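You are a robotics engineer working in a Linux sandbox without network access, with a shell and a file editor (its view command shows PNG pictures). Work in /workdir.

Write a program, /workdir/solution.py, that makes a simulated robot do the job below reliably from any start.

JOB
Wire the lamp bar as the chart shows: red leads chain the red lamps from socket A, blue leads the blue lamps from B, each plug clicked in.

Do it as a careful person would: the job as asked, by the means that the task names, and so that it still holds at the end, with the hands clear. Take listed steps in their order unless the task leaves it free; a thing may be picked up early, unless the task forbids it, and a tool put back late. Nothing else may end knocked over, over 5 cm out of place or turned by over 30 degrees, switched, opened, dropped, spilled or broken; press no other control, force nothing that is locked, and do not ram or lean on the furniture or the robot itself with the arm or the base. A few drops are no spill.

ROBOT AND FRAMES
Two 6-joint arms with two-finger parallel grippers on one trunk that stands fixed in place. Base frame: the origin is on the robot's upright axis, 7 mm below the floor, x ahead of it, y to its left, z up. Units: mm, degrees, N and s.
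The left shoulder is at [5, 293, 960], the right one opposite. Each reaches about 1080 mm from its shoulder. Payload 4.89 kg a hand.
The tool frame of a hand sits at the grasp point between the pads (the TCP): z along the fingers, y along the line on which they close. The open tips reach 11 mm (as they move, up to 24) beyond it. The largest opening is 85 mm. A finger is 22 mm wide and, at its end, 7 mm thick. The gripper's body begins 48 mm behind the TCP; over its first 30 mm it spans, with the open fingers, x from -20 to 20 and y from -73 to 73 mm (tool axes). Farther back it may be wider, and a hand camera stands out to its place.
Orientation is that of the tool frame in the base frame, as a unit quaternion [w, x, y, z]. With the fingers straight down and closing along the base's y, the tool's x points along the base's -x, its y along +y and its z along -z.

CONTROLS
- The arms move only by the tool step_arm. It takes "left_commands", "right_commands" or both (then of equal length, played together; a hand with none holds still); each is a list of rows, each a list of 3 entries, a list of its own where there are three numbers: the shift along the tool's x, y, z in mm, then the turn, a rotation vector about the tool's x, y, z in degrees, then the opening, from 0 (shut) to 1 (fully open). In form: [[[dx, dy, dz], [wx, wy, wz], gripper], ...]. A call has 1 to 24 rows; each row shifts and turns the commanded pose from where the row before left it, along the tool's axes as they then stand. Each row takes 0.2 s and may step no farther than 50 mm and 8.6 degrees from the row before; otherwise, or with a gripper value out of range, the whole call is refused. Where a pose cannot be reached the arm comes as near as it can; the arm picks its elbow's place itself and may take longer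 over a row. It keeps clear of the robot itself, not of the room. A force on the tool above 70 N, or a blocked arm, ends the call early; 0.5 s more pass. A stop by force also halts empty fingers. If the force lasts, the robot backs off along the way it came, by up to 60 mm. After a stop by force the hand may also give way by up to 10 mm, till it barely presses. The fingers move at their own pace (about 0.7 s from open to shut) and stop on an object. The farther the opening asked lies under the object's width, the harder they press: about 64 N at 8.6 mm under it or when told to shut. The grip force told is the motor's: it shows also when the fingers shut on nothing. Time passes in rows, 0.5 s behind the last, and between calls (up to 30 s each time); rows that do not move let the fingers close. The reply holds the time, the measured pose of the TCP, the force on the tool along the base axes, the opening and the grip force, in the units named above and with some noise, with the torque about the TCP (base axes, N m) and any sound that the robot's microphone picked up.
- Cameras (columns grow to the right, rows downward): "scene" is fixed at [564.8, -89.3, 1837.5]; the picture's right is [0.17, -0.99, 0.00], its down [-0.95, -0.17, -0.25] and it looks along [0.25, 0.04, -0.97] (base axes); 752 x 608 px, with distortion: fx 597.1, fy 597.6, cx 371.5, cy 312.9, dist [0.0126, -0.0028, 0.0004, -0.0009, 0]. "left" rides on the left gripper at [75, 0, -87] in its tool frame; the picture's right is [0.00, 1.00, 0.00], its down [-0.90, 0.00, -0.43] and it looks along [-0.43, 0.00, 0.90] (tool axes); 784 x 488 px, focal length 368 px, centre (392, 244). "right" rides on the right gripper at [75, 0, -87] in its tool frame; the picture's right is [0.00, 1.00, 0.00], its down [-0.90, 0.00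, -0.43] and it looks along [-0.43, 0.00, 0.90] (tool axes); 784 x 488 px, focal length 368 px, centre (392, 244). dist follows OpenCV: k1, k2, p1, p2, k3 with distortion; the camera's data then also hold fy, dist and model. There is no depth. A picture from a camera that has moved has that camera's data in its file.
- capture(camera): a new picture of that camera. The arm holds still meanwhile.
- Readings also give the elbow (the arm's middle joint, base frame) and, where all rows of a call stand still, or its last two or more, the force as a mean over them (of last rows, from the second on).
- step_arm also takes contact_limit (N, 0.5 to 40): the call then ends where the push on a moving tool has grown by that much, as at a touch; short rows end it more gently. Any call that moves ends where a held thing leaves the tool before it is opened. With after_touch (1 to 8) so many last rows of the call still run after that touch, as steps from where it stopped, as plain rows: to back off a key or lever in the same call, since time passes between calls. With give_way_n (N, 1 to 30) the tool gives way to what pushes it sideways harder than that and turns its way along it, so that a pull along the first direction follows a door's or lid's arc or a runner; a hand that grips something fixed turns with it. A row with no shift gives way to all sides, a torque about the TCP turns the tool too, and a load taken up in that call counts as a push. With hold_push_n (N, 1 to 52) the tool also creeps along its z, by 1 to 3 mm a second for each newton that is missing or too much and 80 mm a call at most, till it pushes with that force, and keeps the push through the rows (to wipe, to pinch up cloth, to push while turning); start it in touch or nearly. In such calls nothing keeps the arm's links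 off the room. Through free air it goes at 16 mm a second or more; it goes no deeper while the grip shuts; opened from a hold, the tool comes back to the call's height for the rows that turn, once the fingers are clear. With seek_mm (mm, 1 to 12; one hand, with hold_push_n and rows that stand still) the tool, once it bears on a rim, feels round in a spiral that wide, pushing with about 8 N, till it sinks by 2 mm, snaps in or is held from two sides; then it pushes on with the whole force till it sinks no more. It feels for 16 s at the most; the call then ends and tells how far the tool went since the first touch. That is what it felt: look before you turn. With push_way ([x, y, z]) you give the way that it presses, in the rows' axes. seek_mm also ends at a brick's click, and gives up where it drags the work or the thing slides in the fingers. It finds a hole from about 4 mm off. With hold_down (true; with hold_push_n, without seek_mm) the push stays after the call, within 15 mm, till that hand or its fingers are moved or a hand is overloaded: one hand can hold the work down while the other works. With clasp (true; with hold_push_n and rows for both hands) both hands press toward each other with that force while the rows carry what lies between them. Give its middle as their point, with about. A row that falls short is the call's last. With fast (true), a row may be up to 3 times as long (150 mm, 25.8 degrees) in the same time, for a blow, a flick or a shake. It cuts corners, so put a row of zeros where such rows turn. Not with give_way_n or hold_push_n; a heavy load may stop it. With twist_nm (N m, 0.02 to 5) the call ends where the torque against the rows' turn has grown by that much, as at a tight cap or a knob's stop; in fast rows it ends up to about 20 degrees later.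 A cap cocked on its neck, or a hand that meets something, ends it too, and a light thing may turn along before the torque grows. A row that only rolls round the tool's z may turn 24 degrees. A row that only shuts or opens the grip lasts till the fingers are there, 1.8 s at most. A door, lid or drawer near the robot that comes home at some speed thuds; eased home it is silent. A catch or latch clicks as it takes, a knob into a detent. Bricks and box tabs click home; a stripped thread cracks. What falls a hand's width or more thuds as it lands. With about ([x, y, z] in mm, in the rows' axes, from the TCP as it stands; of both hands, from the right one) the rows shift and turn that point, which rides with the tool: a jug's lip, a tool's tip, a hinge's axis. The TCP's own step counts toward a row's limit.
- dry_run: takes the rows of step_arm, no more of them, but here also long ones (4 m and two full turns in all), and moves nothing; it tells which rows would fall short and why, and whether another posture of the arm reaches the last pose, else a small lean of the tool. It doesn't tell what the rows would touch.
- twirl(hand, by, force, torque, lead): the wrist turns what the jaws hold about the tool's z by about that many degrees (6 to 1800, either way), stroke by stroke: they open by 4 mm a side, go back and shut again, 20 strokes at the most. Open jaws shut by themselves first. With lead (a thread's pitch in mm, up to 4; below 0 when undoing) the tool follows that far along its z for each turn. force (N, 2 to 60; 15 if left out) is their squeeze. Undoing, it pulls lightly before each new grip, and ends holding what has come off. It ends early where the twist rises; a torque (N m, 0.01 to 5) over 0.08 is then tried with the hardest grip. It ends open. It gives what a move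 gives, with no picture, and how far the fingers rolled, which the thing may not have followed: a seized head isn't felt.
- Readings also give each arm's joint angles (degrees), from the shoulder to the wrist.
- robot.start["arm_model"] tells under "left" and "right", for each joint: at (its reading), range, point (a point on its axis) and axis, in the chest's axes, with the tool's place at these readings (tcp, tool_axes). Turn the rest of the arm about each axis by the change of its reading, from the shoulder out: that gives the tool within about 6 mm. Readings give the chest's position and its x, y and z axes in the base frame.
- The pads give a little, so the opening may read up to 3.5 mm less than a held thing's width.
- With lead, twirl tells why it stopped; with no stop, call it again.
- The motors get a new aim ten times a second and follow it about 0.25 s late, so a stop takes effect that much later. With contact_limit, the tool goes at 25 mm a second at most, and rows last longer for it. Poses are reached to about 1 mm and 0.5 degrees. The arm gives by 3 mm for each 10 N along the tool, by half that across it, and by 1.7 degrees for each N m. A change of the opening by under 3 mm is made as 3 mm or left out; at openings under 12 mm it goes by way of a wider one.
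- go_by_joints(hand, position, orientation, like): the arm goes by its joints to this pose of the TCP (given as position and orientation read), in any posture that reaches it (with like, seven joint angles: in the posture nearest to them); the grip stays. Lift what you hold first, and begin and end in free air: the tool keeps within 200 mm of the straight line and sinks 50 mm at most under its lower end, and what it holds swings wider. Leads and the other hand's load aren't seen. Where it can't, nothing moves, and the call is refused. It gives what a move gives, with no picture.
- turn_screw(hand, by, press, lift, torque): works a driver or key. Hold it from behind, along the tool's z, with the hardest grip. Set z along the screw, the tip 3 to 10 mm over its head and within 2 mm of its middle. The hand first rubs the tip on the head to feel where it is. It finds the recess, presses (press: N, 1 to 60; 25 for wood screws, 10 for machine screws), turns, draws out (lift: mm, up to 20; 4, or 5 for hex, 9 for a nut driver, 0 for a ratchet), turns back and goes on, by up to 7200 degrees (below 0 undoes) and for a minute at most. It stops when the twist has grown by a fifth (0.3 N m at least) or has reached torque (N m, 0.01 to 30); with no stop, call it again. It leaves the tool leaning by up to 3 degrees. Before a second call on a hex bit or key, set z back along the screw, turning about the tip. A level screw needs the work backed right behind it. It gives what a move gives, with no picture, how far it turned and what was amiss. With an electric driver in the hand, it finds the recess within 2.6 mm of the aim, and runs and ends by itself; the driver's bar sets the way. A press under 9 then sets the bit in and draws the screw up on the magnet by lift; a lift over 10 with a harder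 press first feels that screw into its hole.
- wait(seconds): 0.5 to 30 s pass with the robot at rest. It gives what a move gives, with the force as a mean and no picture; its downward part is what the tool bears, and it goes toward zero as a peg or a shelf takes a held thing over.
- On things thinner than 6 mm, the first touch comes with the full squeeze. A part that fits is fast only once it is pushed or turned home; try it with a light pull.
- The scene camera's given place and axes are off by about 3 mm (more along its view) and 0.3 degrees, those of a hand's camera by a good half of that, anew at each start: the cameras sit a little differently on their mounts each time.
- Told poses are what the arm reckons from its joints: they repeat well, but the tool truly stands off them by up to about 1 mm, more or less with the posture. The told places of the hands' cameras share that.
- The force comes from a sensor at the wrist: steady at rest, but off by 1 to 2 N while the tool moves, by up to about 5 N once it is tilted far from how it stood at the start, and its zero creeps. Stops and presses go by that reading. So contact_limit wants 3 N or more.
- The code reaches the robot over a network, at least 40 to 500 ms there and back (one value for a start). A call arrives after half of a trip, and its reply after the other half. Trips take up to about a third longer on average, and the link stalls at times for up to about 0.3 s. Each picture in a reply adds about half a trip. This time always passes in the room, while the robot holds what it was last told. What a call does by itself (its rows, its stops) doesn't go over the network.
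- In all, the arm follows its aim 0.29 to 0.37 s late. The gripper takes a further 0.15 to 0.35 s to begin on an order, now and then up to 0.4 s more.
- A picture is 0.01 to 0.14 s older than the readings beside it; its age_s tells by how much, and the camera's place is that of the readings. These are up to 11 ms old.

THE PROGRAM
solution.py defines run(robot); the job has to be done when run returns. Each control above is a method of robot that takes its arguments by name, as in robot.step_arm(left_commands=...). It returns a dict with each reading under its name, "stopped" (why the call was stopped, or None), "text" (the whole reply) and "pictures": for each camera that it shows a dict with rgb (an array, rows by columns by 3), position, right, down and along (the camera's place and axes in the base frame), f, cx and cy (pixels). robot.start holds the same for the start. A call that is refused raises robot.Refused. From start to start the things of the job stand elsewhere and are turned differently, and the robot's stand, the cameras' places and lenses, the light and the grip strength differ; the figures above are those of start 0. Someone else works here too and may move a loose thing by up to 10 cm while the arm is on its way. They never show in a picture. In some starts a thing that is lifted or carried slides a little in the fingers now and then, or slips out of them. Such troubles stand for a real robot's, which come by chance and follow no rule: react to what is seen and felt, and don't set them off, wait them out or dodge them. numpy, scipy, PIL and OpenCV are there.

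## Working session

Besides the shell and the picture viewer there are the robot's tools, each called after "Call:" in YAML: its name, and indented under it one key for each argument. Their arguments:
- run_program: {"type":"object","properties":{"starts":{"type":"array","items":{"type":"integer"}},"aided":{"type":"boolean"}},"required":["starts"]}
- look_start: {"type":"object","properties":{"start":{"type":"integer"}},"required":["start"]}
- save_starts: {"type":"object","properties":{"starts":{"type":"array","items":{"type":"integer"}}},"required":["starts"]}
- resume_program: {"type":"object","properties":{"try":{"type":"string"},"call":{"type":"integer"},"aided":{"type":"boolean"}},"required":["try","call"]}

Start 0 reads:
clock: 0.0
left_position: [463.8, 99.1, 1153.3]
left_orientation: [0.0, -0.001, 1.0, 0.0]
left_contact_force: [0.0, 0.0, 0.0]
left_torque: [0.0, 0.0, 0.0]
left_gripper_width: 85.1
left_gripper_force: 0.2
left_joint angles: [23.4, 0.8, 0.0, 87.6, 88.5, 90.0, 23.5]
left_elbow: [62.9, 411.0, 1385.0]
right_position: [506.8, -238.1, 1142.8]
right_orientation: [0.0, -0.001, 1.0, 0.001]
right_contact_force: [0.0, 0.0, 0.0]
right_torque: [0.0, 0.0, 0.0]
right_gripper_width: 85.1
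right_gripper_force: 0.0
right_joint angles: [5.9, -3.9, 0.0, 93.7, 89.8, 89.9, 5.9]
right_elbow: [31.0, -416.1, 1383.9]
chest position: [-0.1, -0.1, 960.0]
chest axes: [[1.0, 0.0, 0.0], [0.0, 1.0, 0.0], [0.0, 0.0, 1.0]]
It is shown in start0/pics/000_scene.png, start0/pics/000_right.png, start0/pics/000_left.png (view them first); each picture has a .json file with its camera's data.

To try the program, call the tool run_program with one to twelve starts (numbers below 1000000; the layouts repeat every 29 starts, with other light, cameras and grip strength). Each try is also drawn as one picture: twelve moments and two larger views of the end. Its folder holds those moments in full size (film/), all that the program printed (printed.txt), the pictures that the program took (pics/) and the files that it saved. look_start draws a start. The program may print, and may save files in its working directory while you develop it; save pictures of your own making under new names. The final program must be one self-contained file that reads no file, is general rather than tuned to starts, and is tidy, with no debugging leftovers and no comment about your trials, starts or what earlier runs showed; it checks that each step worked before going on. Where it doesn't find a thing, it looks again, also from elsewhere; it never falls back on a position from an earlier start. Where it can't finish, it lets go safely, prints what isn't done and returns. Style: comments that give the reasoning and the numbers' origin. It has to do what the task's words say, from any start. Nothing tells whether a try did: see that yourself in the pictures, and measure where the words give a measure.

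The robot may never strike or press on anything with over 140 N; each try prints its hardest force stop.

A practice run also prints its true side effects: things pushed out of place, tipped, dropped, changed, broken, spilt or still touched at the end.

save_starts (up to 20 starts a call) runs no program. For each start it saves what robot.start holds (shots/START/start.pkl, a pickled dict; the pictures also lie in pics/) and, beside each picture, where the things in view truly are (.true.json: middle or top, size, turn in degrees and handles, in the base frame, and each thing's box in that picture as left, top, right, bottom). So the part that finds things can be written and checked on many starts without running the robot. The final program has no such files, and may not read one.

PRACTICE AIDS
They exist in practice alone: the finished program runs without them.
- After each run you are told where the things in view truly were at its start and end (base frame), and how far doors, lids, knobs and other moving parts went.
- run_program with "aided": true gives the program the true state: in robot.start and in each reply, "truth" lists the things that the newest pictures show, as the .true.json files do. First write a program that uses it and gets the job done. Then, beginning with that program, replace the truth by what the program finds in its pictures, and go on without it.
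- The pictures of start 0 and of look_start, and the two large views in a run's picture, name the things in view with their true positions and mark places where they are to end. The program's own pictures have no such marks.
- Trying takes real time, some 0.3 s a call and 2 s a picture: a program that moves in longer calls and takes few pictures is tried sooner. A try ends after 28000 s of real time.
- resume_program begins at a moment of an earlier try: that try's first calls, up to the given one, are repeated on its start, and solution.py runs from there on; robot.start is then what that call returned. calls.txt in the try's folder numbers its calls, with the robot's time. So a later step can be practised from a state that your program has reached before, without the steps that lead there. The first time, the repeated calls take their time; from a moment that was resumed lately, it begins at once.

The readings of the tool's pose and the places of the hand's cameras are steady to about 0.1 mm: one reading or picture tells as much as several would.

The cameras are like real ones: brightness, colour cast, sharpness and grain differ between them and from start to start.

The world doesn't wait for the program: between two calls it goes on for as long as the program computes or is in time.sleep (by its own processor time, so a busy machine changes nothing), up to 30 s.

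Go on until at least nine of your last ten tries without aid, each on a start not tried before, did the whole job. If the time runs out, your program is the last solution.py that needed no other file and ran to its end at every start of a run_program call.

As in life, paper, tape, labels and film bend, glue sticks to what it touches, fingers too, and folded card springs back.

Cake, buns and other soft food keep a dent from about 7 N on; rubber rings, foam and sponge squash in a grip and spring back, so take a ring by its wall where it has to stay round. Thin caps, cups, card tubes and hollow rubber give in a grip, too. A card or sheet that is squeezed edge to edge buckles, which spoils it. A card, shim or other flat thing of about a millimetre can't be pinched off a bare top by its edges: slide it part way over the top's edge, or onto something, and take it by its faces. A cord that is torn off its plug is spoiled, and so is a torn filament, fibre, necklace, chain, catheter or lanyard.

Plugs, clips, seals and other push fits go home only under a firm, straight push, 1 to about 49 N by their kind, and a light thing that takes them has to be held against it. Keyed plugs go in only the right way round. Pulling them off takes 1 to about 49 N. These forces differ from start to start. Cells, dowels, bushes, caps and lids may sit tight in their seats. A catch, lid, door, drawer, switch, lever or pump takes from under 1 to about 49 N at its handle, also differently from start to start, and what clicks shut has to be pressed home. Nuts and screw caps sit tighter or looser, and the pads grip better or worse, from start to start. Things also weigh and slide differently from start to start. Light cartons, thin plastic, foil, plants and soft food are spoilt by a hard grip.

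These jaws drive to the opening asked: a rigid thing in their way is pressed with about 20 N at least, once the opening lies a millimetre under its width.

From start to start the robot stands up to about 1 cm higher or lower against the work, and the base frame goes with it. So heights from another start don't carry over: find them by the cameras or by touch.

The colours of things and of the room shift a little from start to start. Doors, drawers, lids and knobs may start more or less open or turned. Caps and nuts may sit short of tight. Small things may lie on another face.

```bash
cd /workdir; ls -laR . | head -50; cat start0/pics/*.json; nproc; python3 -V
```

```text
.:
total 16
drwxr-xr-x  4 agent agent 4096 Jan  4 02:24 .
drwxr-xr-x 22 root  root  4096 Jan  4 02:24 ..
drwxr-xr-x  2 agent agent 4096 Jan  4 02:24 pics
drwxr-xr-x  3 agent agent 4096 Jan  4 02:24 start0

./pics:
total 8
drwxr-xr-x 2 agent agent 4096 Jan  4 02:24 .
drwxr-xr-x 4 agent agent 4096 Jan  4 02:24 ..

./start0:
total 12
drwxr-xr-x 3 agent agent 4096 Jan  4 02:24 .
drwxr-xr-x 4 agent agent 4096 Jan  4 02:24 ..
drwxr-xr-x 2 agent agent 4096 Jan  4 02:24 pics

./start0/pics:
total 1656
drwxr-xr-x 2 agent agent   4096 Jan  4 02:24 .
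drwxr-xr-x 3 agent agent   4096 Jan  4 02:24 ..
-rw-r--r-- 1 agent agent    193 Jan  1  1970 000_left.json
-rw-r--r-- 1 agent agent 569448 Jan  1  1970 000_left.png
-rw-r--r-- 1 agent agent    189 Jan  1  1970 000_right.json
-rw-r--r-- 1 agent agent 471537 Jan  1  1970 000_right.png
-rw-r--r-- 1 agent agent    275 Jan  1  1970 000_scene.json
-rw-r--r-- 1 agent agent 624089 Jan  1  1970 000_scene.png
{"position": [388.6, 100.2, 1241.2], "right": [-0.0024, 1.0, 0.0014], "down": [0.9023, 0.0017, 0.4311], "along": [0.4311, 0.0023, -0.9023], "f": 368.3, "cx": 392.0, "cy": 244.0, "age_s": 0.054}{"position": [431.3, -239.2, 1230.3], "right": [-0.002, 1.0, 0.0031], "down": [0.9028, 0.0005, 0.43], "along": [0.43, 0.0036, -0.9028], "f": 368.3, "cx": 392.0, "cy": 244.0, "age_s": 0.039}{"position": [564.8, -89.3, 1837.5], "right": [0.1706, -0.9853, 0.0], "down": [-0.9537, -0.1652, -0.2514], "along": [0.2477, 0.0429, -0.9679], "f": 597.1, "cx": 371.5, "cy": 312.9, "fy": 597.6, "dist": [0.0126, -0.0028, 0.0004, -0.0009, 0], "model": "radial", "age_s": 0.106}2
Python 3.13.15
```

View /workdir/start0/pics/000_scene.png

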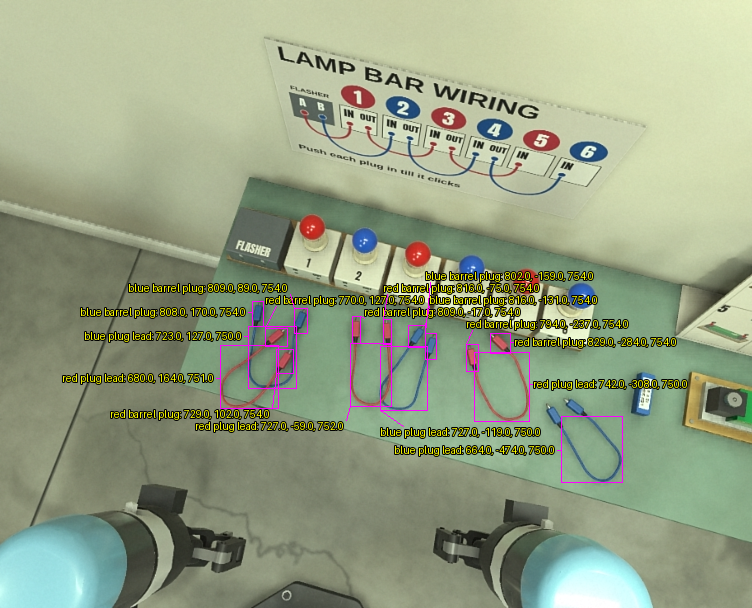

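View /workdir/start0/pics/000_right.png

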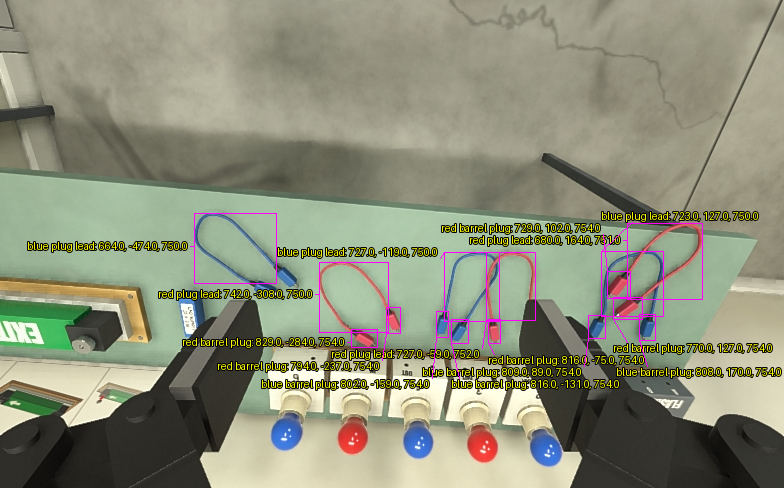

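View /workdir/start0/pics/000_left.png

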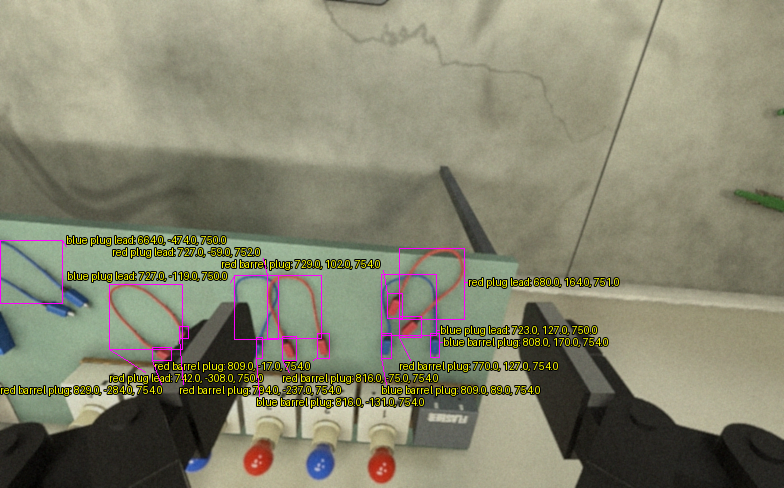

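Call:
save_starts:
  starts: [0,1,2,3,4,5,6,7,8,9,10,11,12,13,14,15,16,17,18,19]

```text
shots/0: start.pkl, pics/000_scene.true.json, pics/000_right.true.json, pics/000_left.true.json
shots/1: start.pkl, pics/000_scene.true.json, pics/000_right.true.json, pics/000_left.true.json
shots/2: start.pkl, pics/000_scene.true.json, pics/000_right.true.json, pics/000_left.true.json
shots/3: start.pkl, pics/000_scene.true.json, pics/000_right.true.json, pics/000_left.true.json
shots/4: start.pkl, pics/000_scene.true.json, pics/000_right.true.json, pics/000_left.true.json
shots/5: start.pkl, pics/000_scene.true.json, pics/000_right.true.json, pics/000_left.true.json
shots/6: start.pkl, pics/000_scene.true.json, pics/000_right.true.json, pics/000_left.true.json
shots/7: start.pkl, pics/000_scene.true.json, pics/000_right.true.json, pics/000_left.true.json
shots/8: start.pkl, pics/000_scene.true.json, pics/000_right.true.json, pics/000_left.true.json
shots/9: start.pkl, pics/000_scene.true.json, pics/000_right.true.json, pics/000_left.true.json
shots/10: start.pkl, pics/000_scene.true.json, pics/000_right.true.json, pics/000_left.true.json
shots/11: start.pkl, pics/000_scene.true.json, pics/000_right.true.json, pics/000_left.true.json
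shots/12: start.pkl, pics/000_scene.true.json, pics/000_right.true.json, pics/000_left.true.json
shots/13: start.pkl, pics/000_scene.true.json, pics/000_right.true.json, pics/000_left.true.json
shots/14: start.pkl, pics/000_scene.true.json, pics/000_right.true.json, pics/000_left.true.json
shots/15: start.pkl, pics/000_scene.true.json, pics/000_right.true.json, pics/000_left.true.json
shots/16: start.pkl, pics/000_scene.true.json, pics/000_right.true.json, pics/000_left.true.json
shots/17: start.pkl, pics/000_scene.true.json, pics/000_right.true.json, pics/000_left.true.json
shots/18: start.pkl, pics/000_scene.true.json, pics/000_right.true.json, pics/000_left.true.json
shots/19: start.pkl, pics/000_scene.true.json, pics/000_right.true.json, pics/000_left.true.json
```

```bash
cd /workdir; ls -R shots/0; python3 -m json.tool --compact shots/0/pics/000_scene.true.json; python3 -c "
import pickle
d=pickle.load(open('shots/0/start.pkl','rb'))
for k,v in d.items():
    if k=='pictures':
        for c,p in v.items(): print(c,{a:(b if a!='rgb' else b.shape) for a,b in p.items()})
    else: print(k,repr(v))
"; pip list 2>/dev/null
```

```text
shots/0:
pics
start.pkl

shots/0/pics:
000_left.json
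000_left.png
000_left.true.json
000_right.json
000_right.png
000_right.true.json
000_scene.json
000_scene.png
000_scene.true.json
{"time_s":0.0,"things":[{"name":"red plug lead","centre":[680.0,164.0,751.0],"corners":[[665.0,206.0,750.0],[632.0,174.0,749.0],[708.0,110.0,755.0],[753.0,141.0,755.0]],"top_z":755.0,"box":[220,345,278,408]},{"name":"red barrel plug","centre":[770.0,127.0,754.0],"size":[14.0,14.0,50.0],"yaw":-129.0,"tilt":88,"foot_top_z":[747.0,762.0],"box":[265,328,287,346]},{"name":"red barrel plug","centre":[729.0,102.0,754.0],"size":[14.0,14.0,50.0],"yaw":-111.0,"tilt":88,"foot_top_z":[747.0,762.0],"box":[276,349,293,373]},{"name":"red plug lead","centre":[727.0,-59.0,752.0],"corners":[[787.0,-20.0,754.0],[684.0,-40.0,750.0],[688.0,-86.0,753.0],[794.0,-80.0,754.0]],"top_z":755.0,"box":[350,343,391,406]},{"name":"red barrel plug","centre":[809.0,-17.0,754.0],"size":[14.0,14.0,50.0],"yaw":-82.0,"tilt":90,"foot_top_z":[747.0,761.0],"box":[352,316,360,343]},{"name":"red barrel plug","centre":[816.0,-75.0,754.0],"size":[14.0,14.0,50.0],"yaw":-76.0,"tilt":89,"foot_top_z":[747.0,761.0],"box":[383,319,391,344]},{"name":"red plug lead","centre":[742.0,-308.0,750.0],"corners":[[773.0,-245.0,754.0],[693.0,-310.0,749.0],[721.0,-348.0,749.0],[816.0,-302.0,754.0]],"top_z":754.0,"box":[474,352,529,421]},{"name":"red barrel plug","centre":[794.0,-237.0,754.0],"size":[14.0,14.0,50.0],"yaw":-69.0,"tilt":90,"foot_top_z":[747.0,761.0],"box":[466,344,478,371]},{"name":"red barrel plug","centre":[829.0,-284.0,754.0],"size":[14.0,14.0,50.0],"yaw":-37.0,"tilt":90,"foot_top_z":[747.0,761.0],"box":[490,333,510,353]},{"name":"blue plug lead","centre":[723.0,127.0,750.0],"corners":[[786.0,169.0,754.0],[683.0,152.0,749.0],[692.0,91.0,749.0],[787.0,93.0,754.0]],"top_z":754.0,"box":[248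,326,296,388]},{"name":"blue barrel plug","centre":[808.0,170.0,754.0],"size":[14.0,14.0,50.0],"yaw":-88.0,"tilt":90,"foot_top_z":[747.0,761.0],"box":[252,301,263,326]},{"name":"blue barrel plug","centre":[809.0,89.0,754.0],"size":[14.0,14.0,50.0],"yaw":-100.0,"tilt":90,"foot_top_z":[747.0,761.0],"box":[294,308,307,333]},{"name":"blue plug lead","centre":[727.0,-119.0,750.0],"corners":[[693.0,-84.0,749.0],[681.0,-129.0,749.0],[780.0,-156.0,754.0],[796.0,-122.0,754.0]],"top_z":754.0,"box":[380,346,427,410]},{"name":"blue barrel plug","centre":[816.0,-131.0,754.0],"size":[14.0,14.0,50.0],"yaw":-115.0,"tilt":90,"foot_top_z":[747.0,761.0],"box":[408,325,425,347]},{"name":"blue barrel plug","centre":[802.0,-159.0,754.0],"size":[14.0,14.0,50.0],"yaw":-99.0,"tilt":90,"foot_top_z":[747.0,761.0],"box":[425,333,436,359]},{"name":"blue plug lead","centre":[664.0,-474.0,750.0],"corners":[[696.0,-410.0,754.0],[616.0,-485.0,749.0],[653.0,-520.0,749.0],[724.0,-451.0,754.0]],"top_z":754.0,"box":[561,416,622,482]}]}
stopped None
text 'clock: 0.0\nleft_position: [463.8, 99.1, 1153.3]\nleft_orientation: [0.0, -0.001, 1.0, 0.0]\nleft_contact_force: [0.0, 0.0, 0.0]\nleft_torque: [0.0, 0.0, 0.0]\nleft_gripper_width: 85.1\nleft_gripper_force: 0.2\nleft_joint angles: [23.4, 0.8, 0.0, 87.6, 88.5, 90.0, 23.5]\nleft_elbow: [62.9, 411.0, 1385.0]\nright_position: [506.8, -238.1, 1142.8]\nright_orientation: [0.0, -0.001, 1.0, 0.001]\nright_contact_force: [0.0, 0.0, 0.0]\nright_torque: [0.0, 0.0, 0.0]\nright_gripper_width: 85.1\nright_gripper_force: 0.0\nright_joint angles: [5.9, -3.9, 0.0, 93.7, 89.8, 89.9, 5.9]\nright_elbow: [31.0, -416.1, 1383.9]\nchest position: [-0.1, -0.1, 960.0]\nchest axes: [[1.0, 0.0, 0.0], [0.0, 1.0, 0.0], [0.0, 0.0, 1.0]]'
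clock 0.0
left_position [463.8, 99.1, 1153.3]
left_orientation [0.0, -0.001, 1.0, 0.0]
left_contact_force [0.0, 0.0, 0.0]
left_torque [0.0, 0.0, 0.0]
left_gripper_width 85.1
left_gripper_force 0.2
left_joint angles [23.4, 0.8, 0.0, 87.6, 88.5, 90.0, 23.5]
left_elbow [62.9, 411.0, 1385.0]
right_position [506.8, -238.1, 1142.8]
right_orientation [0.0, -0.001, 1.0, 0.001]
right_contact_force [0.0, 0.0, 0.0]
right_torque [0.0, 0.0, 0.0]
right_gripper_width 85.1
right_gripper_force 0.0
right_joint angles [5.9, -3.9, 0.0, 93.7, 89.8, 89.9, 5.9]
right_elbow [31.0, -416.1, 1383.9]
chest position [-0.1, -0.1, 960.0]
chest axes [[1.0, 0.0, 0.0], [0.0, 1.0, 0.0], [0.0, 0.0, 1.0]]
scene {'position': array([ 564.8,  -89.3, 1837.5]), 'right': array([ 0.1706, -0.9853,  0.    ]), 'down': array([-0.9537, -0.1652, -0.2514]), 'along': array([ 0.2477,  0.0429, -0.9679]), 'f': 597.1, 'cx': 371.5, 'cy': 312.9, 'fy': 597.6, 'dist': array([ 0.0126, -0.0028,  0.0004, -0.0009,  0.    ]), 'model': 'radial', 'age_s': 0.106, 'rgb': (608, 752, 3)}
right {'position': array([ 431.3, -239.2, 1230.3]), 'right': array([-0.002 ,  1.    ,  0.0031]), 'down': array([9.028e-01, 5.000e-04, 4.300e-01]), 'along': array([ 0.43  ,  0.0036, -0.9028]), 'f': 368.3, 'cx': 392.0, 'cy': 244.0, 'age_s': 0.039, 'rgb': (488, 784, 3)}
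left {'position': array([ 388.6,  100.2, 1241.2]), 'right': array([-0.0024,  1.    ,  0.0014]), 'down': array([0.9023, 0.0017, 0.4311]), 'along': array([ 0.4311,  0.0023, -0.9023]), 'f': 368.3, 'cx': 392.0, 'cy': 244.0, 'age_s': 0.054, 'rgb': (488, 784, 3)}
arm_model {'left': {'at': [23.42, 0.84, 0.0, 87.62, 88.47, 90.01, 23.5], 'range': [[-170.0, 170.0], [-95.0, 112.0], [0.0, 0.0], [2.0, 164.0], [-66.0, 273.0], [-170.0, 170.0], [-175.0, 175.0]], 'point': [[60.0, 420.0, 0.0], [5.2, 293.4, 0.0], [5.2, 293.4, 0.0], [62.9, 411.1, 425.0], [422.5, 255.4, 435.5], [372.0, 138.8, 435.5], [463.8, 99.1, 335.5]], 'axis': [[0.0, 0.0, -1.0], [0.3974, 0.9176, 0.0], [0.0, 0.0, 0.0], [0.3974, 0.9176, 0.0], [-0.3974, -0.9176, 0.0], [0.9176, -0.3974, 0.0003], [-0.0003, 0.0, 1.0]], 'slides': [False, False, False, False, False, False, False], 'tcp': [463.9, 99.1, 193.5], 'tool_axes': [[-1.0, -0.0015, -0.0003], [-0.0015, 1.0, 0.0], [0.0003, 0.0, -1.0]]}, 'right': {'at': [5.95, -3.88, 0.0, 93.74, 89.84, 89.87, 5.88], 'range': [[-170.0, 170.0], [-95.0, 112.0], [0.0, 0.0], [2.0, 164.0], [-66.0, 273.0], [-170.0, 170.0], [-175.0, 175.0]], 'point': [[60.0, -420.0, 0.0], [45.7, -282.7, 0.0], [45.7, -282.7, 0.0], [30.7, -416.0, 424.0], [420.6, -375.4, 424.9], [407.4, -249.1, 424.9], [506.8, -238.5, 324.9]], 'axis': [[0.0, 0.0, 1.0], [-0.1036, 0.9946, 0.0], [0.0, 0.0, 0.0], [-0.1036, 0.9946, 0.0], [0.1036, -0.9946, 0.0], [-0.9946, -0.1036, 0.0005], [-0.0007, 0.0022, -1.0]], 'slides': [False, False, False, False, False, False, False], 'tcp': [506.7, -238.2, 182.8], 'tool_axes': [[-1.0, -0.0012, 0.0007], [-0.0012, 1.0, 0.0022], [-0.0007, 0.0022, -1.0]]}}
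```

Call:
save_starts:
  starts: [20,21,22,23,24,25,26,27,28,29,30,31,32,33,34,35,36,37,38,39]

```text
shots/20: start.pkl, pics/000_scene.true.json, pics/000_right.true.json, pics/000_left.true.json
shots/21: start.pkl, pics/000_scene.true.json, pics/000_right.true.json, pics/000_left.true.json
shots/22: start.pkl, pics/000_scene.true.json, pics/000_right.true.json, pics/000_left.true.json
shots/23: start.pkl, pics/000_scene.true.json, pics/000_right.true.json, pics/000_left.true.json
shots/24: start.pkl, pics/000_scene.true.json, pics/000_right.true.json, pics/000_left.true.json
shots/25: start.pkl, pics/000_scene.true.json, pics/000_right.true.json, pics/000_left.true.json
shots/26: start.pkl, pics/000_scene.true.json, pics/000_right.true.json, pics/000_left.true.json
shots/27: start.pkl, pics/000_scene.true.json, pics/000_right.true.json, pics/000_left.true.json
shots/28: start.pkl, pics/000_scene.true.json, pics/000_right.true.json, pics/000_left.true.json
shots/29: start.pkl, pics/000_scene.true.json, pics/000_right.true.json, pics/000_left.true.json
shots/30: start.pkl, pics/000_scene.true.json, pics/000_right.true.json, pics/000_left.true.json
shots/31: start.pkl, pics/000_scene.true.json, pics/000_right.true.json, pics/000_left.true.json
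shots/32: start.pkl, pics/000_scene.true.json, pics/000_right.true.json, pics/000_left.true.json
shots/33: start.pkl, pics/000_scene.true.json, pics/000_right.true.json, pics/000_left.true.json
shots/34: start.pkl, pics/000_scene.true.json, pics/000_right.true.json, pics/000_left.true.json
shots/35: start.pkl, pics/000_scene.true.json, pics/000_right.true.json, pics/000_left.true.json
shots/36: start.pkl, pics/000_scene.true.json, pics/000_right.true.json, pics/000_left.true.json
shots/37: start.pkl, pics/000_scene.true.json, pics/000_right.true.json, pics/000_left.true.json
shots/38: start.pkl, pics/000_scene.true.json, pics/000_right.true.json, pics/000_left.true.json
shots/39: start.pkl, pics/000_scene.true.json, pics/000_right.true.json, pics/000_left.true.json
```

```bash
cd /workdir; mkdir -p dev v; cat > dev/mont.py <<'E'
import pickle,numpy as np,cv2,sys
def load(s): return pickle.load(open(f'/workdir/shots/{s}/start.pkl','rb'))
def mont(ims,n):
    h=max(i.shape[0] for i in ims); w=max(i.shape[1] for i in ims)
    out=np.zeros((h*((len(ims)+n-1)//n),w*n,3),np.uint8)
    for k,i in enumerate(ims): out[k//n*h:k//n*h+i.shape[0],k%n*w:k%n*w+i.shape[1]]=i
    return out
def save(p,im): cv2.imwrite(p,im[...,::-1])
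if __name__=='__main__':
  for g in range(5):
    ims=[]
    for s in range(g*6,g*6+6):
        im=load(s)['pictures']['scene']['rgb'].copy()
        cv2.putText(im,str(s),(10,30),0,1,(255,0,255),2); ims.append(im)
    save(f'/workdir/v/m{g}.png',mont(ims,3))
E
python3 dev/mont.py
```

```text
(no output)
```

View /workdir/v/m0.png

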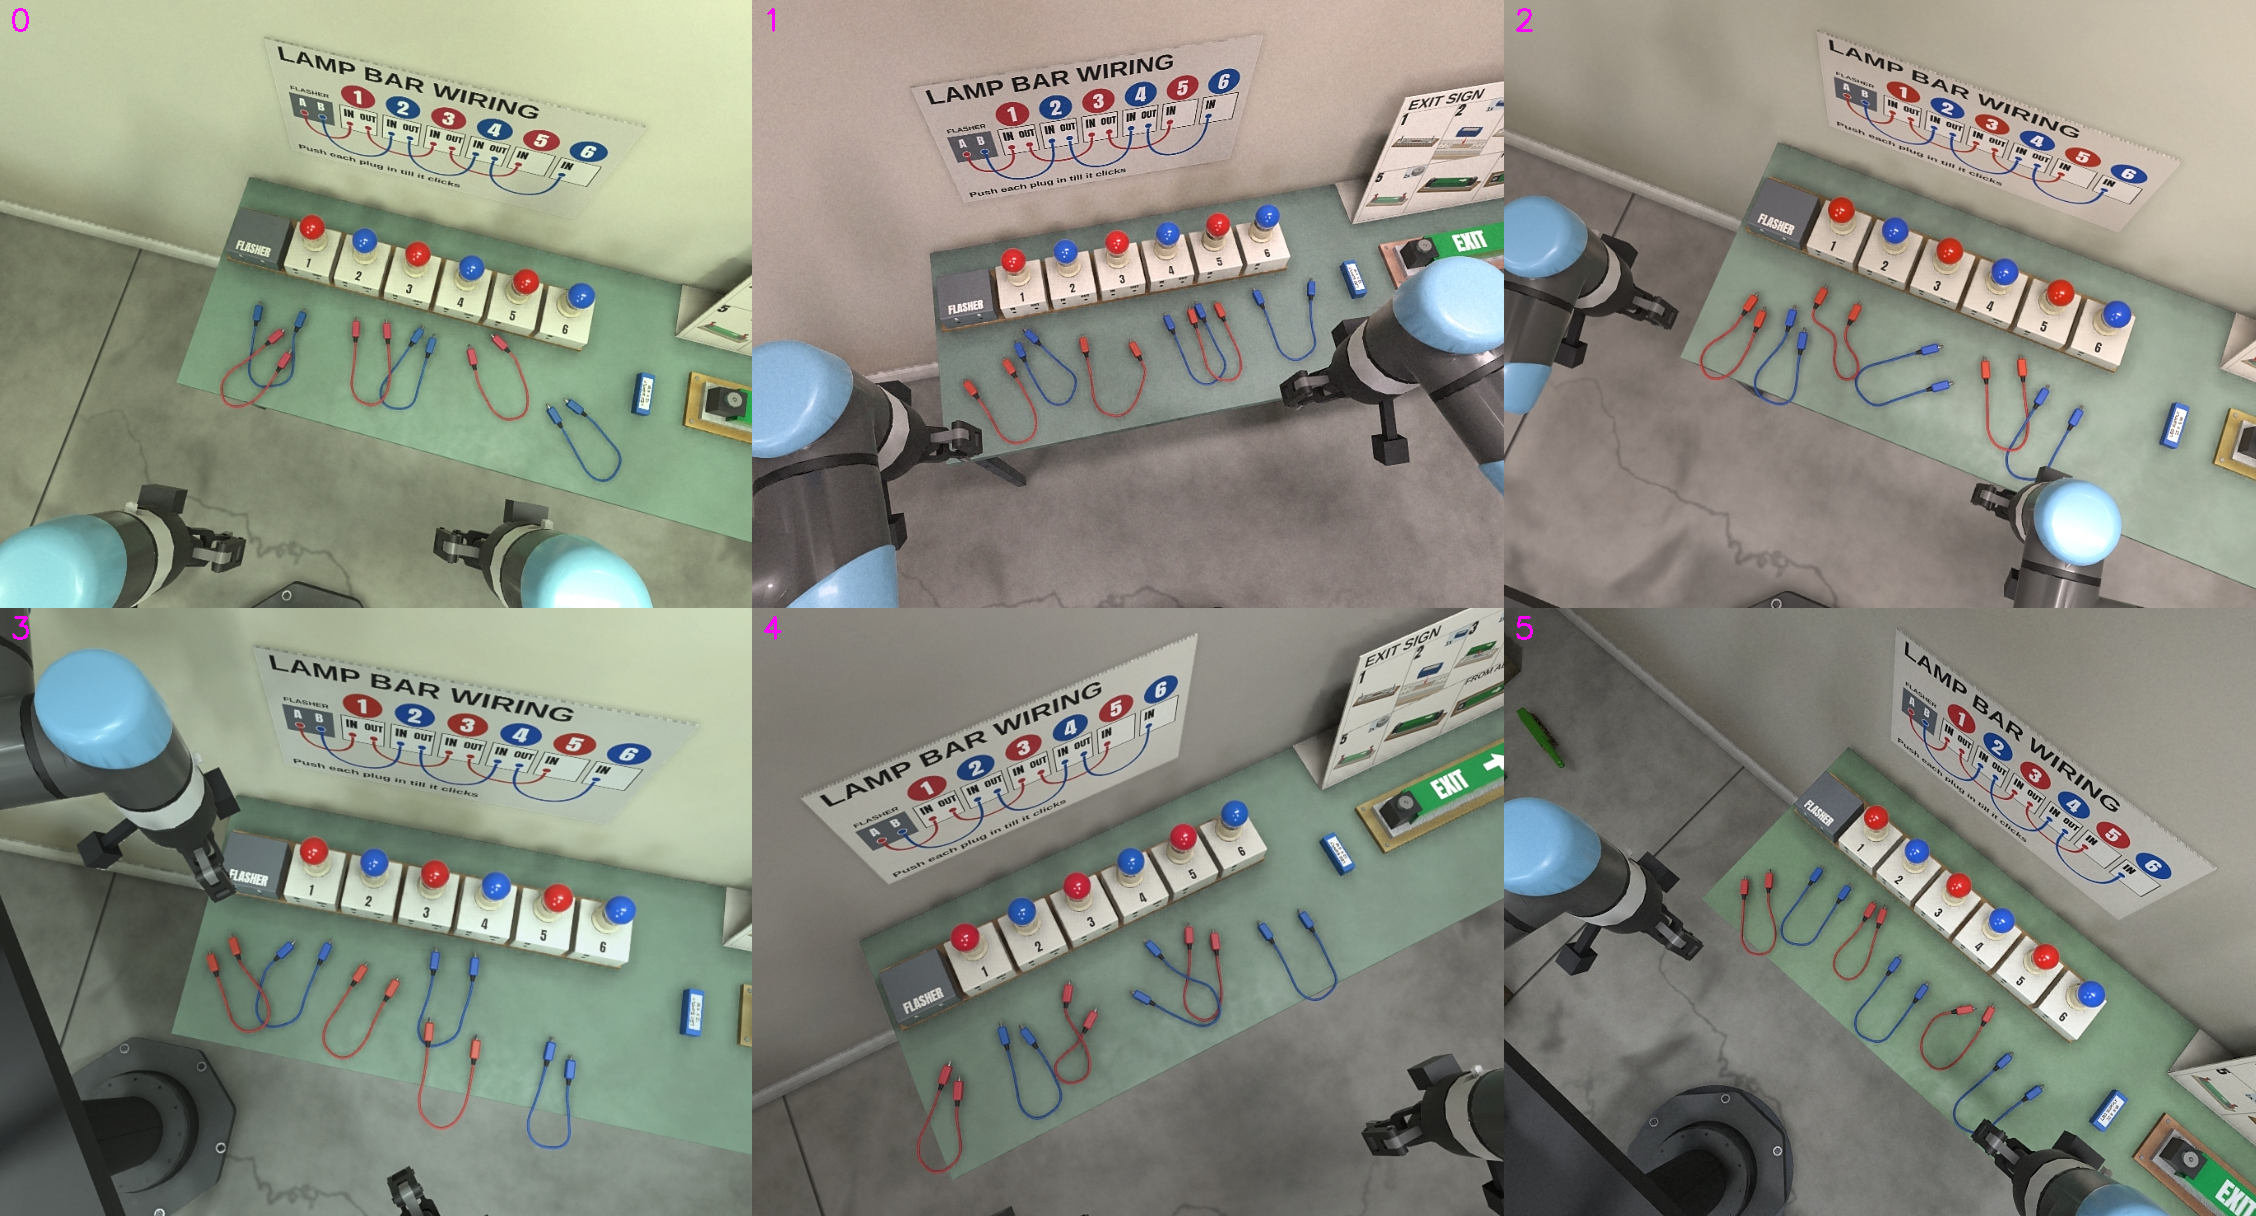

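View /workdir/v/m1.png

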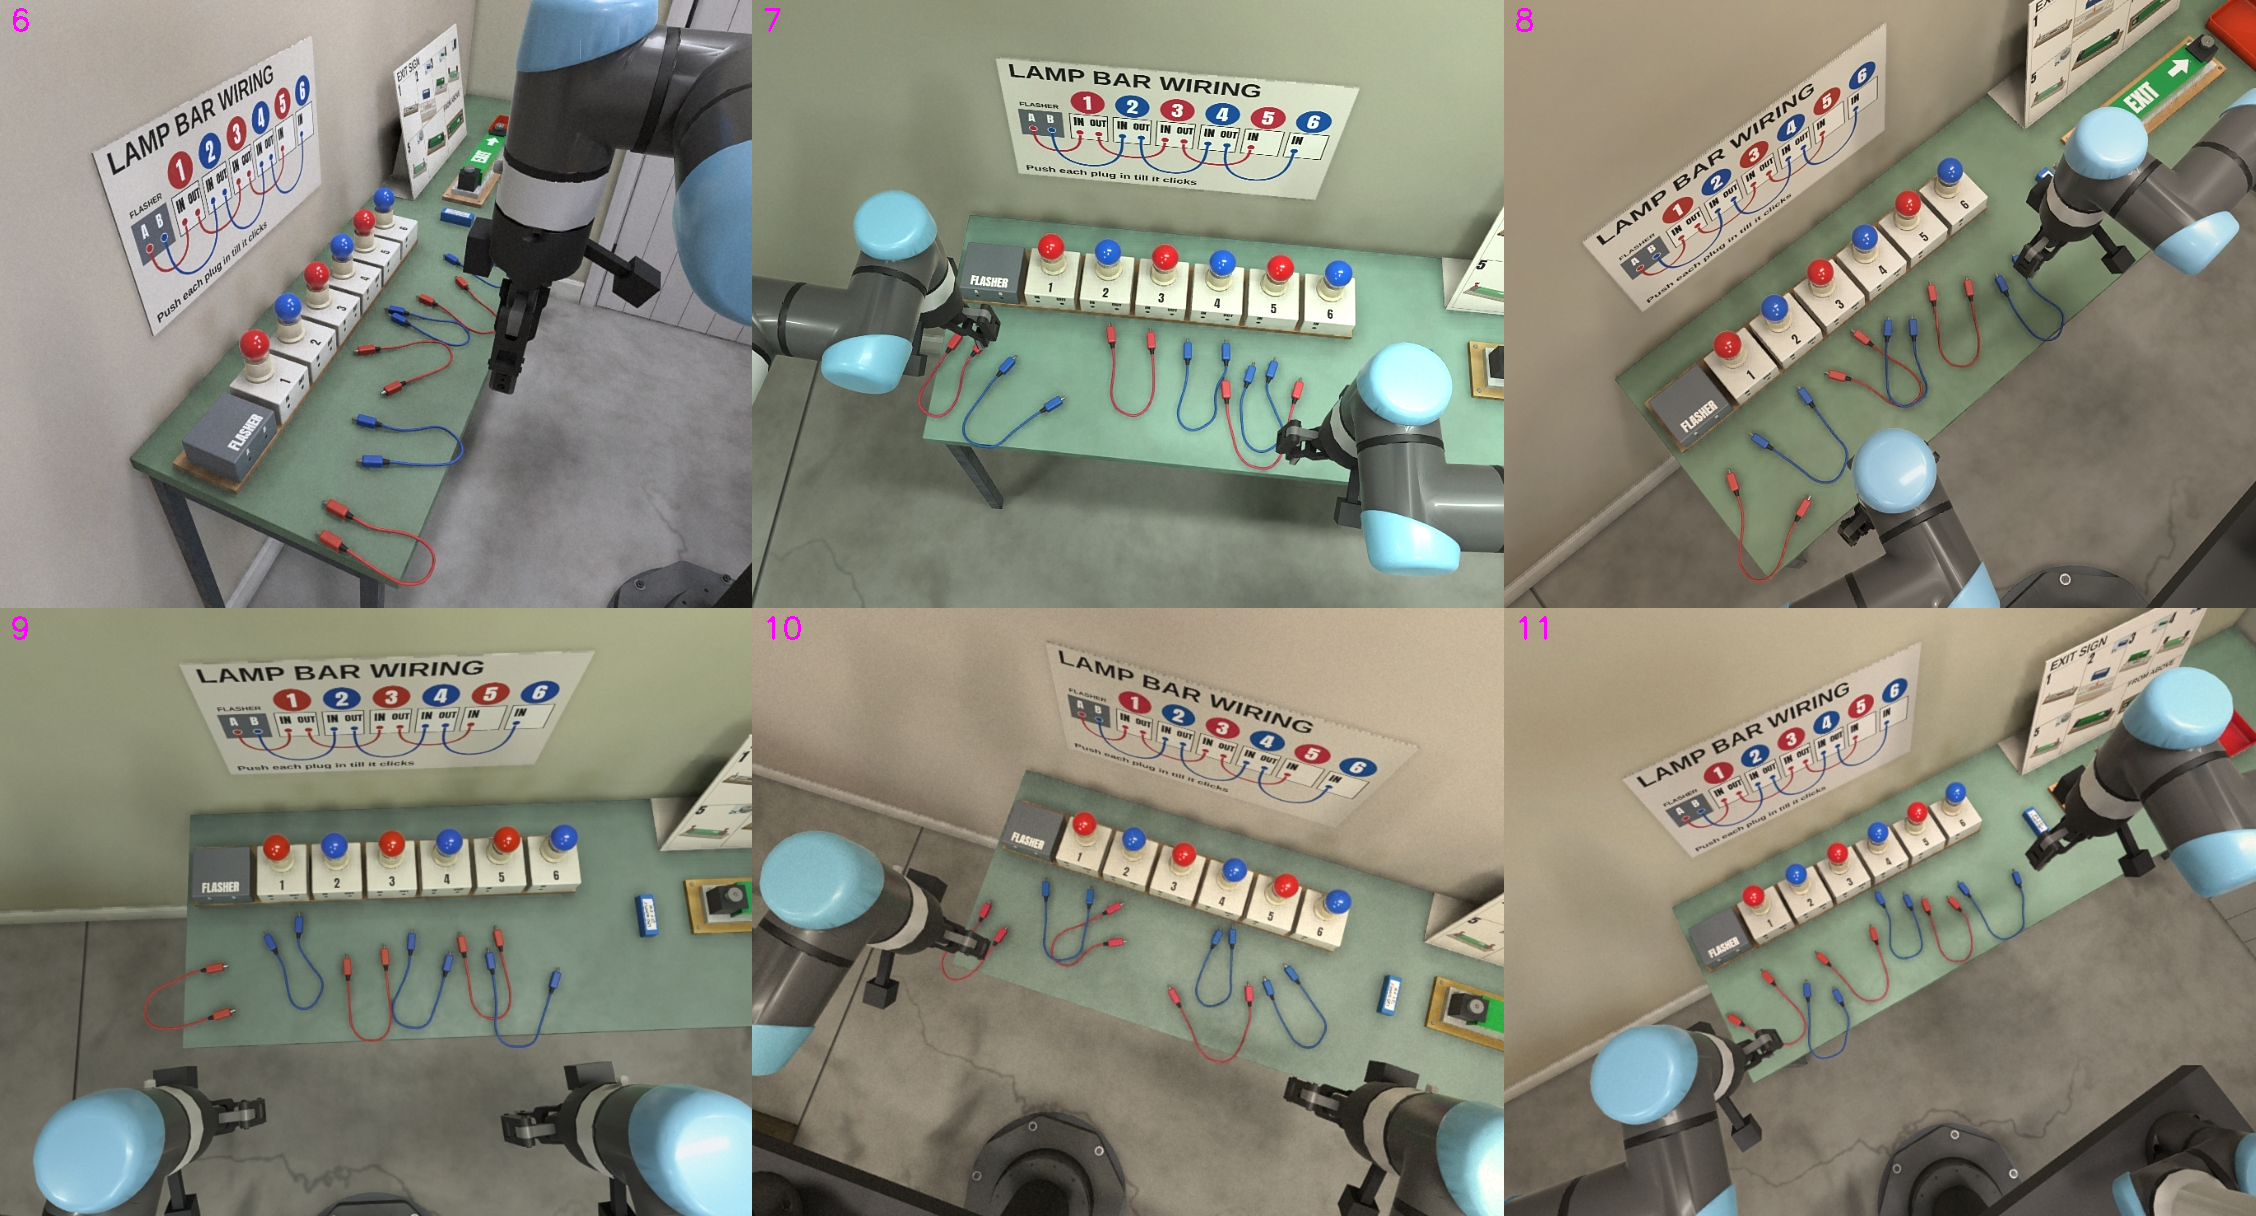

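```bash
cd /workdir; cat > dev/a.py <<'E'
from mont import *
import json
ims=[]
for s in range(12,32):
    im=load(s)['pictures']['scene']['rgb'].copy()
    cv2.putText(im,str(s),(10,30),0,1,(255,0,255),2); ims.append(cv2.resize(im,None,fx=.6,fy=.6,interpolation=cv2.INTER_AREA))
save('/workdir/v/m.png',mont(ims,5))
names=set()
for s in range(0,32):
    d=load(s)
    P=[]
    for c in ('scene','left','right'):
        for t in json.load(open(f'/workdir/shots/{s}/pics/000_{c}.true.json'))['things']:
            names.add(t['name'])
            if 'barrel' in t['name']: P.append(tuple(t['centre']))
    P=np.array(list(set(P)))
    print(s,len(P),P.min(0),P.max(0),d['left_position'],d['right_position'],d['pictures']['scene']['position'], d['left_orientation'], round(d['pictures']['left']['f']))
print(names)
E
cd dev; python3 a.py
```

```text
0 10 [ 729. -284.  754.] [829. 170. 754.] [463.8, 99.1, 1153.3] [506.8, -238.1, 1142.8] [ 564.8  -89.3 1837.5] [0.0, -0.001, 1.0, 0.0] 368
1 10 [726. -87. 750.] [814. 401. 750.] [540.8, 366.7, 1133.7] [548.5, -115.1, 1100.8] [ 417.4  157.5 1781.5] [0.0, 0.0, 1.0, 0.0] 368
2 10 [ 710. -191.  754.] [802. 288. 754.] [614.1, 332.9, 1161.1] [557.4, -218.4, 1091.4] [ 509.7  -35.9 2153.2] [0.0, 0.0, 1.0, 0.0] 368
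3 10 [ 443. -196.  752.] [826. 135. 752.] [542.2, 141.8, 1136.5] [576.6, -318.3, 1130.5] [ 593.5 -159.6 1797.5] [-0.001, 0.0, 1.0, 0.0] 368
4 10 [ 772. -288.  740.] [856. 212. 741.] [548.0, 118.9, 1075.6] [501.3, -316.3, 1072.5] [ 637.   -20.4 1810.6] [0.0, 0.0, 1.0, 0.0] 368
5 10 [ 657. -266.  740.] [784. 245. 740.] [537.3, 159.6, 1111.5] [595.8, -354.2, 1136.9] [ 591.9 -145.6 1815.9] [0.0, 0.0, 1.0, 0.0] 368
6 10 [ 712. -218.  739.] [819. 372. 739.] [564.0, 293.8, 1075.0] [549.0, -258.5, 1085.9] [ 549.   705.1 1448.1] [0.0, 0.0, 1.0, 0.0] 368
7 10 [ 683. -214.  741.] [827. 376. 741.] [653.9, 295.6, 1063.2] [567.4, -208.4, 1087.5] [ 282.8   -4.3 2059.8] [0.0, 0.0, 1.0, 0.0] 368
8 10 [ 652. -262.  738.] [792. 260. 739.] [547.7, 120.2, 1078.4] [628.2, -269.0, 1083.3] [ 492.1  198.6 2114.9] [0.0, 0.0, 1.0, 0.0] 368
9 10 [ 695. -311.  745.] [836. 193. 745.] [544.3, 133.5, 1089.6] [500.4, -252.6, 1137.2] [ 578.9  -54.2 1801.1] [0.0, 0.001, 1.0, 0.0] 368
10 10 [ 647. -270.  742.] [794. 273. 743.] [594.0, 193.9, 1119.0] [559.3, -322.5, 1154.1] [ 563.6  -65.3 1808.8] [0.001, 0.0, 1.0, 0.0] 368
11 10 [ 658. -353.  746.] [795. 179. 746.] [593.5, 139.3, 1096.4] [606.3, -406.6, 1150.5] [ 497.9  -23.4 1789.6] [0.0, 0.0, 1.0, 0.0] 368
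12 10 [ 663. -219.  751.] [749. 274. 751.] [530.8, 179.9, 1154.6] [575.9, -261.8, 1145.5] [ 477.7  -65.1 1790.7] [0.0, 0.0, 1.0, 0.0] 368
13 10 [ 674. -194.  742.] [808. 338. 743.] [518.2, 211.7, 1155.9] [570.0, -250.5, 1114.6] [ 595.4  -81.9 1789.2] [0.0, 0.001, 1.0, -0.002] 368
14 10 [ 743. -114.  748.] [806. 373. 748.] [494.8, 263.2, 1141.1] [563.1, -205.2, 1163.7] [ 451.   708.1 1941.3] [0.0, 0.0, 1.0, 0.0] 368
15 10 [ 636. -169.  755.] [774. 383. 755.] [541.2, 288.5, 1161.1] [590.9, -173.0, 1101.8] [ 578.1  228.  1822. ] [-0.002, 0.0, 1.0, 0.0] 368
16 10 [ 708. -169.  756.] [806. 286. 756.] [537.4, 159.6, 1102.4] [644.7, -261.3, 1112.9] [ 636.6   67.  1848.8] [0.0, 0.0, 1.0, 0.0] 368
17 10 [ 744. -165.  740.] [827. 342. 740.] [654.9, 274.6, 1082.6] [506.8, -239.1, 1073.8] [ 533.8 -146.3 1788.7] [0.0, 0.001, 1.0, 0.0] 368
18 10 [ 685. -264.  741.] [791. 243. 741.] [464.1, 96.6, 1159.5] [509.8, -233.1, 1077.2] [ 513.2 -293.9 1787.1] [0.0, 0.0, 1.0, 0.0] 368
19 10 [ 721. -334.  757.] [812. 243. 757.] [541.0, 148.1, 1158.0] [488.0, -354.2, 1175.4] [ 544.8 -352.3 1794.9] [0.0, -0.001, 1.0, 0.0] 368
20 10 [ 692. -214.  742.] [848. 265. 742.] [584.8, 189.4, 1148.5] [580.9, -260.2, 1072.6] [ 593.1 -236.5 1761.9] [0.001, 0.001, 1.0, 0.0] 368
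21 10 [ 695. -196.  754.] [786. 316. 755.] [540.6, 148.3, 1142.7] [503.9, -244.8, 1150.9] [ 430.6 -147.2 1773.1] [-0.001, 0.0, 1.0, 0.0] 368
22 10 [ 689. -287.  740.] [846. 281. 740.] [518.8, 213.5, 1122.1] [625.4, -298.2, 1082.8] [ 600.9  168.2 1769. ] [0.001, -0.001, 1.0, 0.0] 368
23 10 [ 711. -210.  747.] [792. 316. 747.] [625.9, 257.8, 1129.8] [637.4, -225.0, 1059.6] [ 548.7  -18.6 1821.2] [0.0, 0.0, 1.0, 0.0] 368
24 10 [ 733. -212.  749.] [864. 267. 749.] [531.9, 176.7, 1108.7] [557.2, -297.5, 1098.4] [ 573.4   73.  1801.1] [0.001, 0.002, 1.0, 0.001] 368
25 10 [ 731. -165.  744.] [811. 333. 744.] [616.0, 207.2, 1086.6] [578.6, -260.4, 1111.8] [ 599.1 -186.6 1809.8] [0.0, 0.0, 1.0, 0.0] 368
26 10 [ 717. -262.  750.] [851. 214. 751.] [551.8, 99.5, 1115.8] [546.2, -323.2, 1171.5] [ 653.8 -223.3 1826.9] [-0.001, 0.0, 1.0, 0.0] 368
27 10 [ 652. -192.  745.] [833. 259. 745.] [622.0, 299.9, 1140.2] [505.6, -241.8, 1123.0] [ 557.2 -657.1 1530.8] [0.0, 0.0, 1.0, 0.0] 368
28 10 [ 626. -199.  746.] [798. 301. 748.] [571.2, 249.1, 1074.8] [626.5, -334.0, 1080.1] [ 521.    18.7 1807.4] [-0.001, 0.0, 1.0, 0.0] 368
29 10 [ 729. -285.  754.] [830. 158. 754.] [548.3, 118.2, 1076.2] [563.0, -325.6, 1132.3] [ 607.7  371.  1697.9] [0.0, -0.001, 1.0, 0.0] 368
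30 10 [726. -85. 750.] [818. 401. 750.] [521.6, 284.8, 1121.7] [542.4, -141.8, 1136.6] [ 528.6  106.5 1823.2] [0.0, 0.0, 1.0, 0.0] 368
31 10 [ 710. -191.  754.] [802. 288. 754.] [511.9, 228.5, 1153.2] [601.0, -243.8, 1135.0] [ 622.1  268.  1781. ] [0.0, 0.0, 1.0, 0.0] 368
{'blue plug lead', 'red barrel plug', 'blue barrel plug', 'red plug lead'}
```

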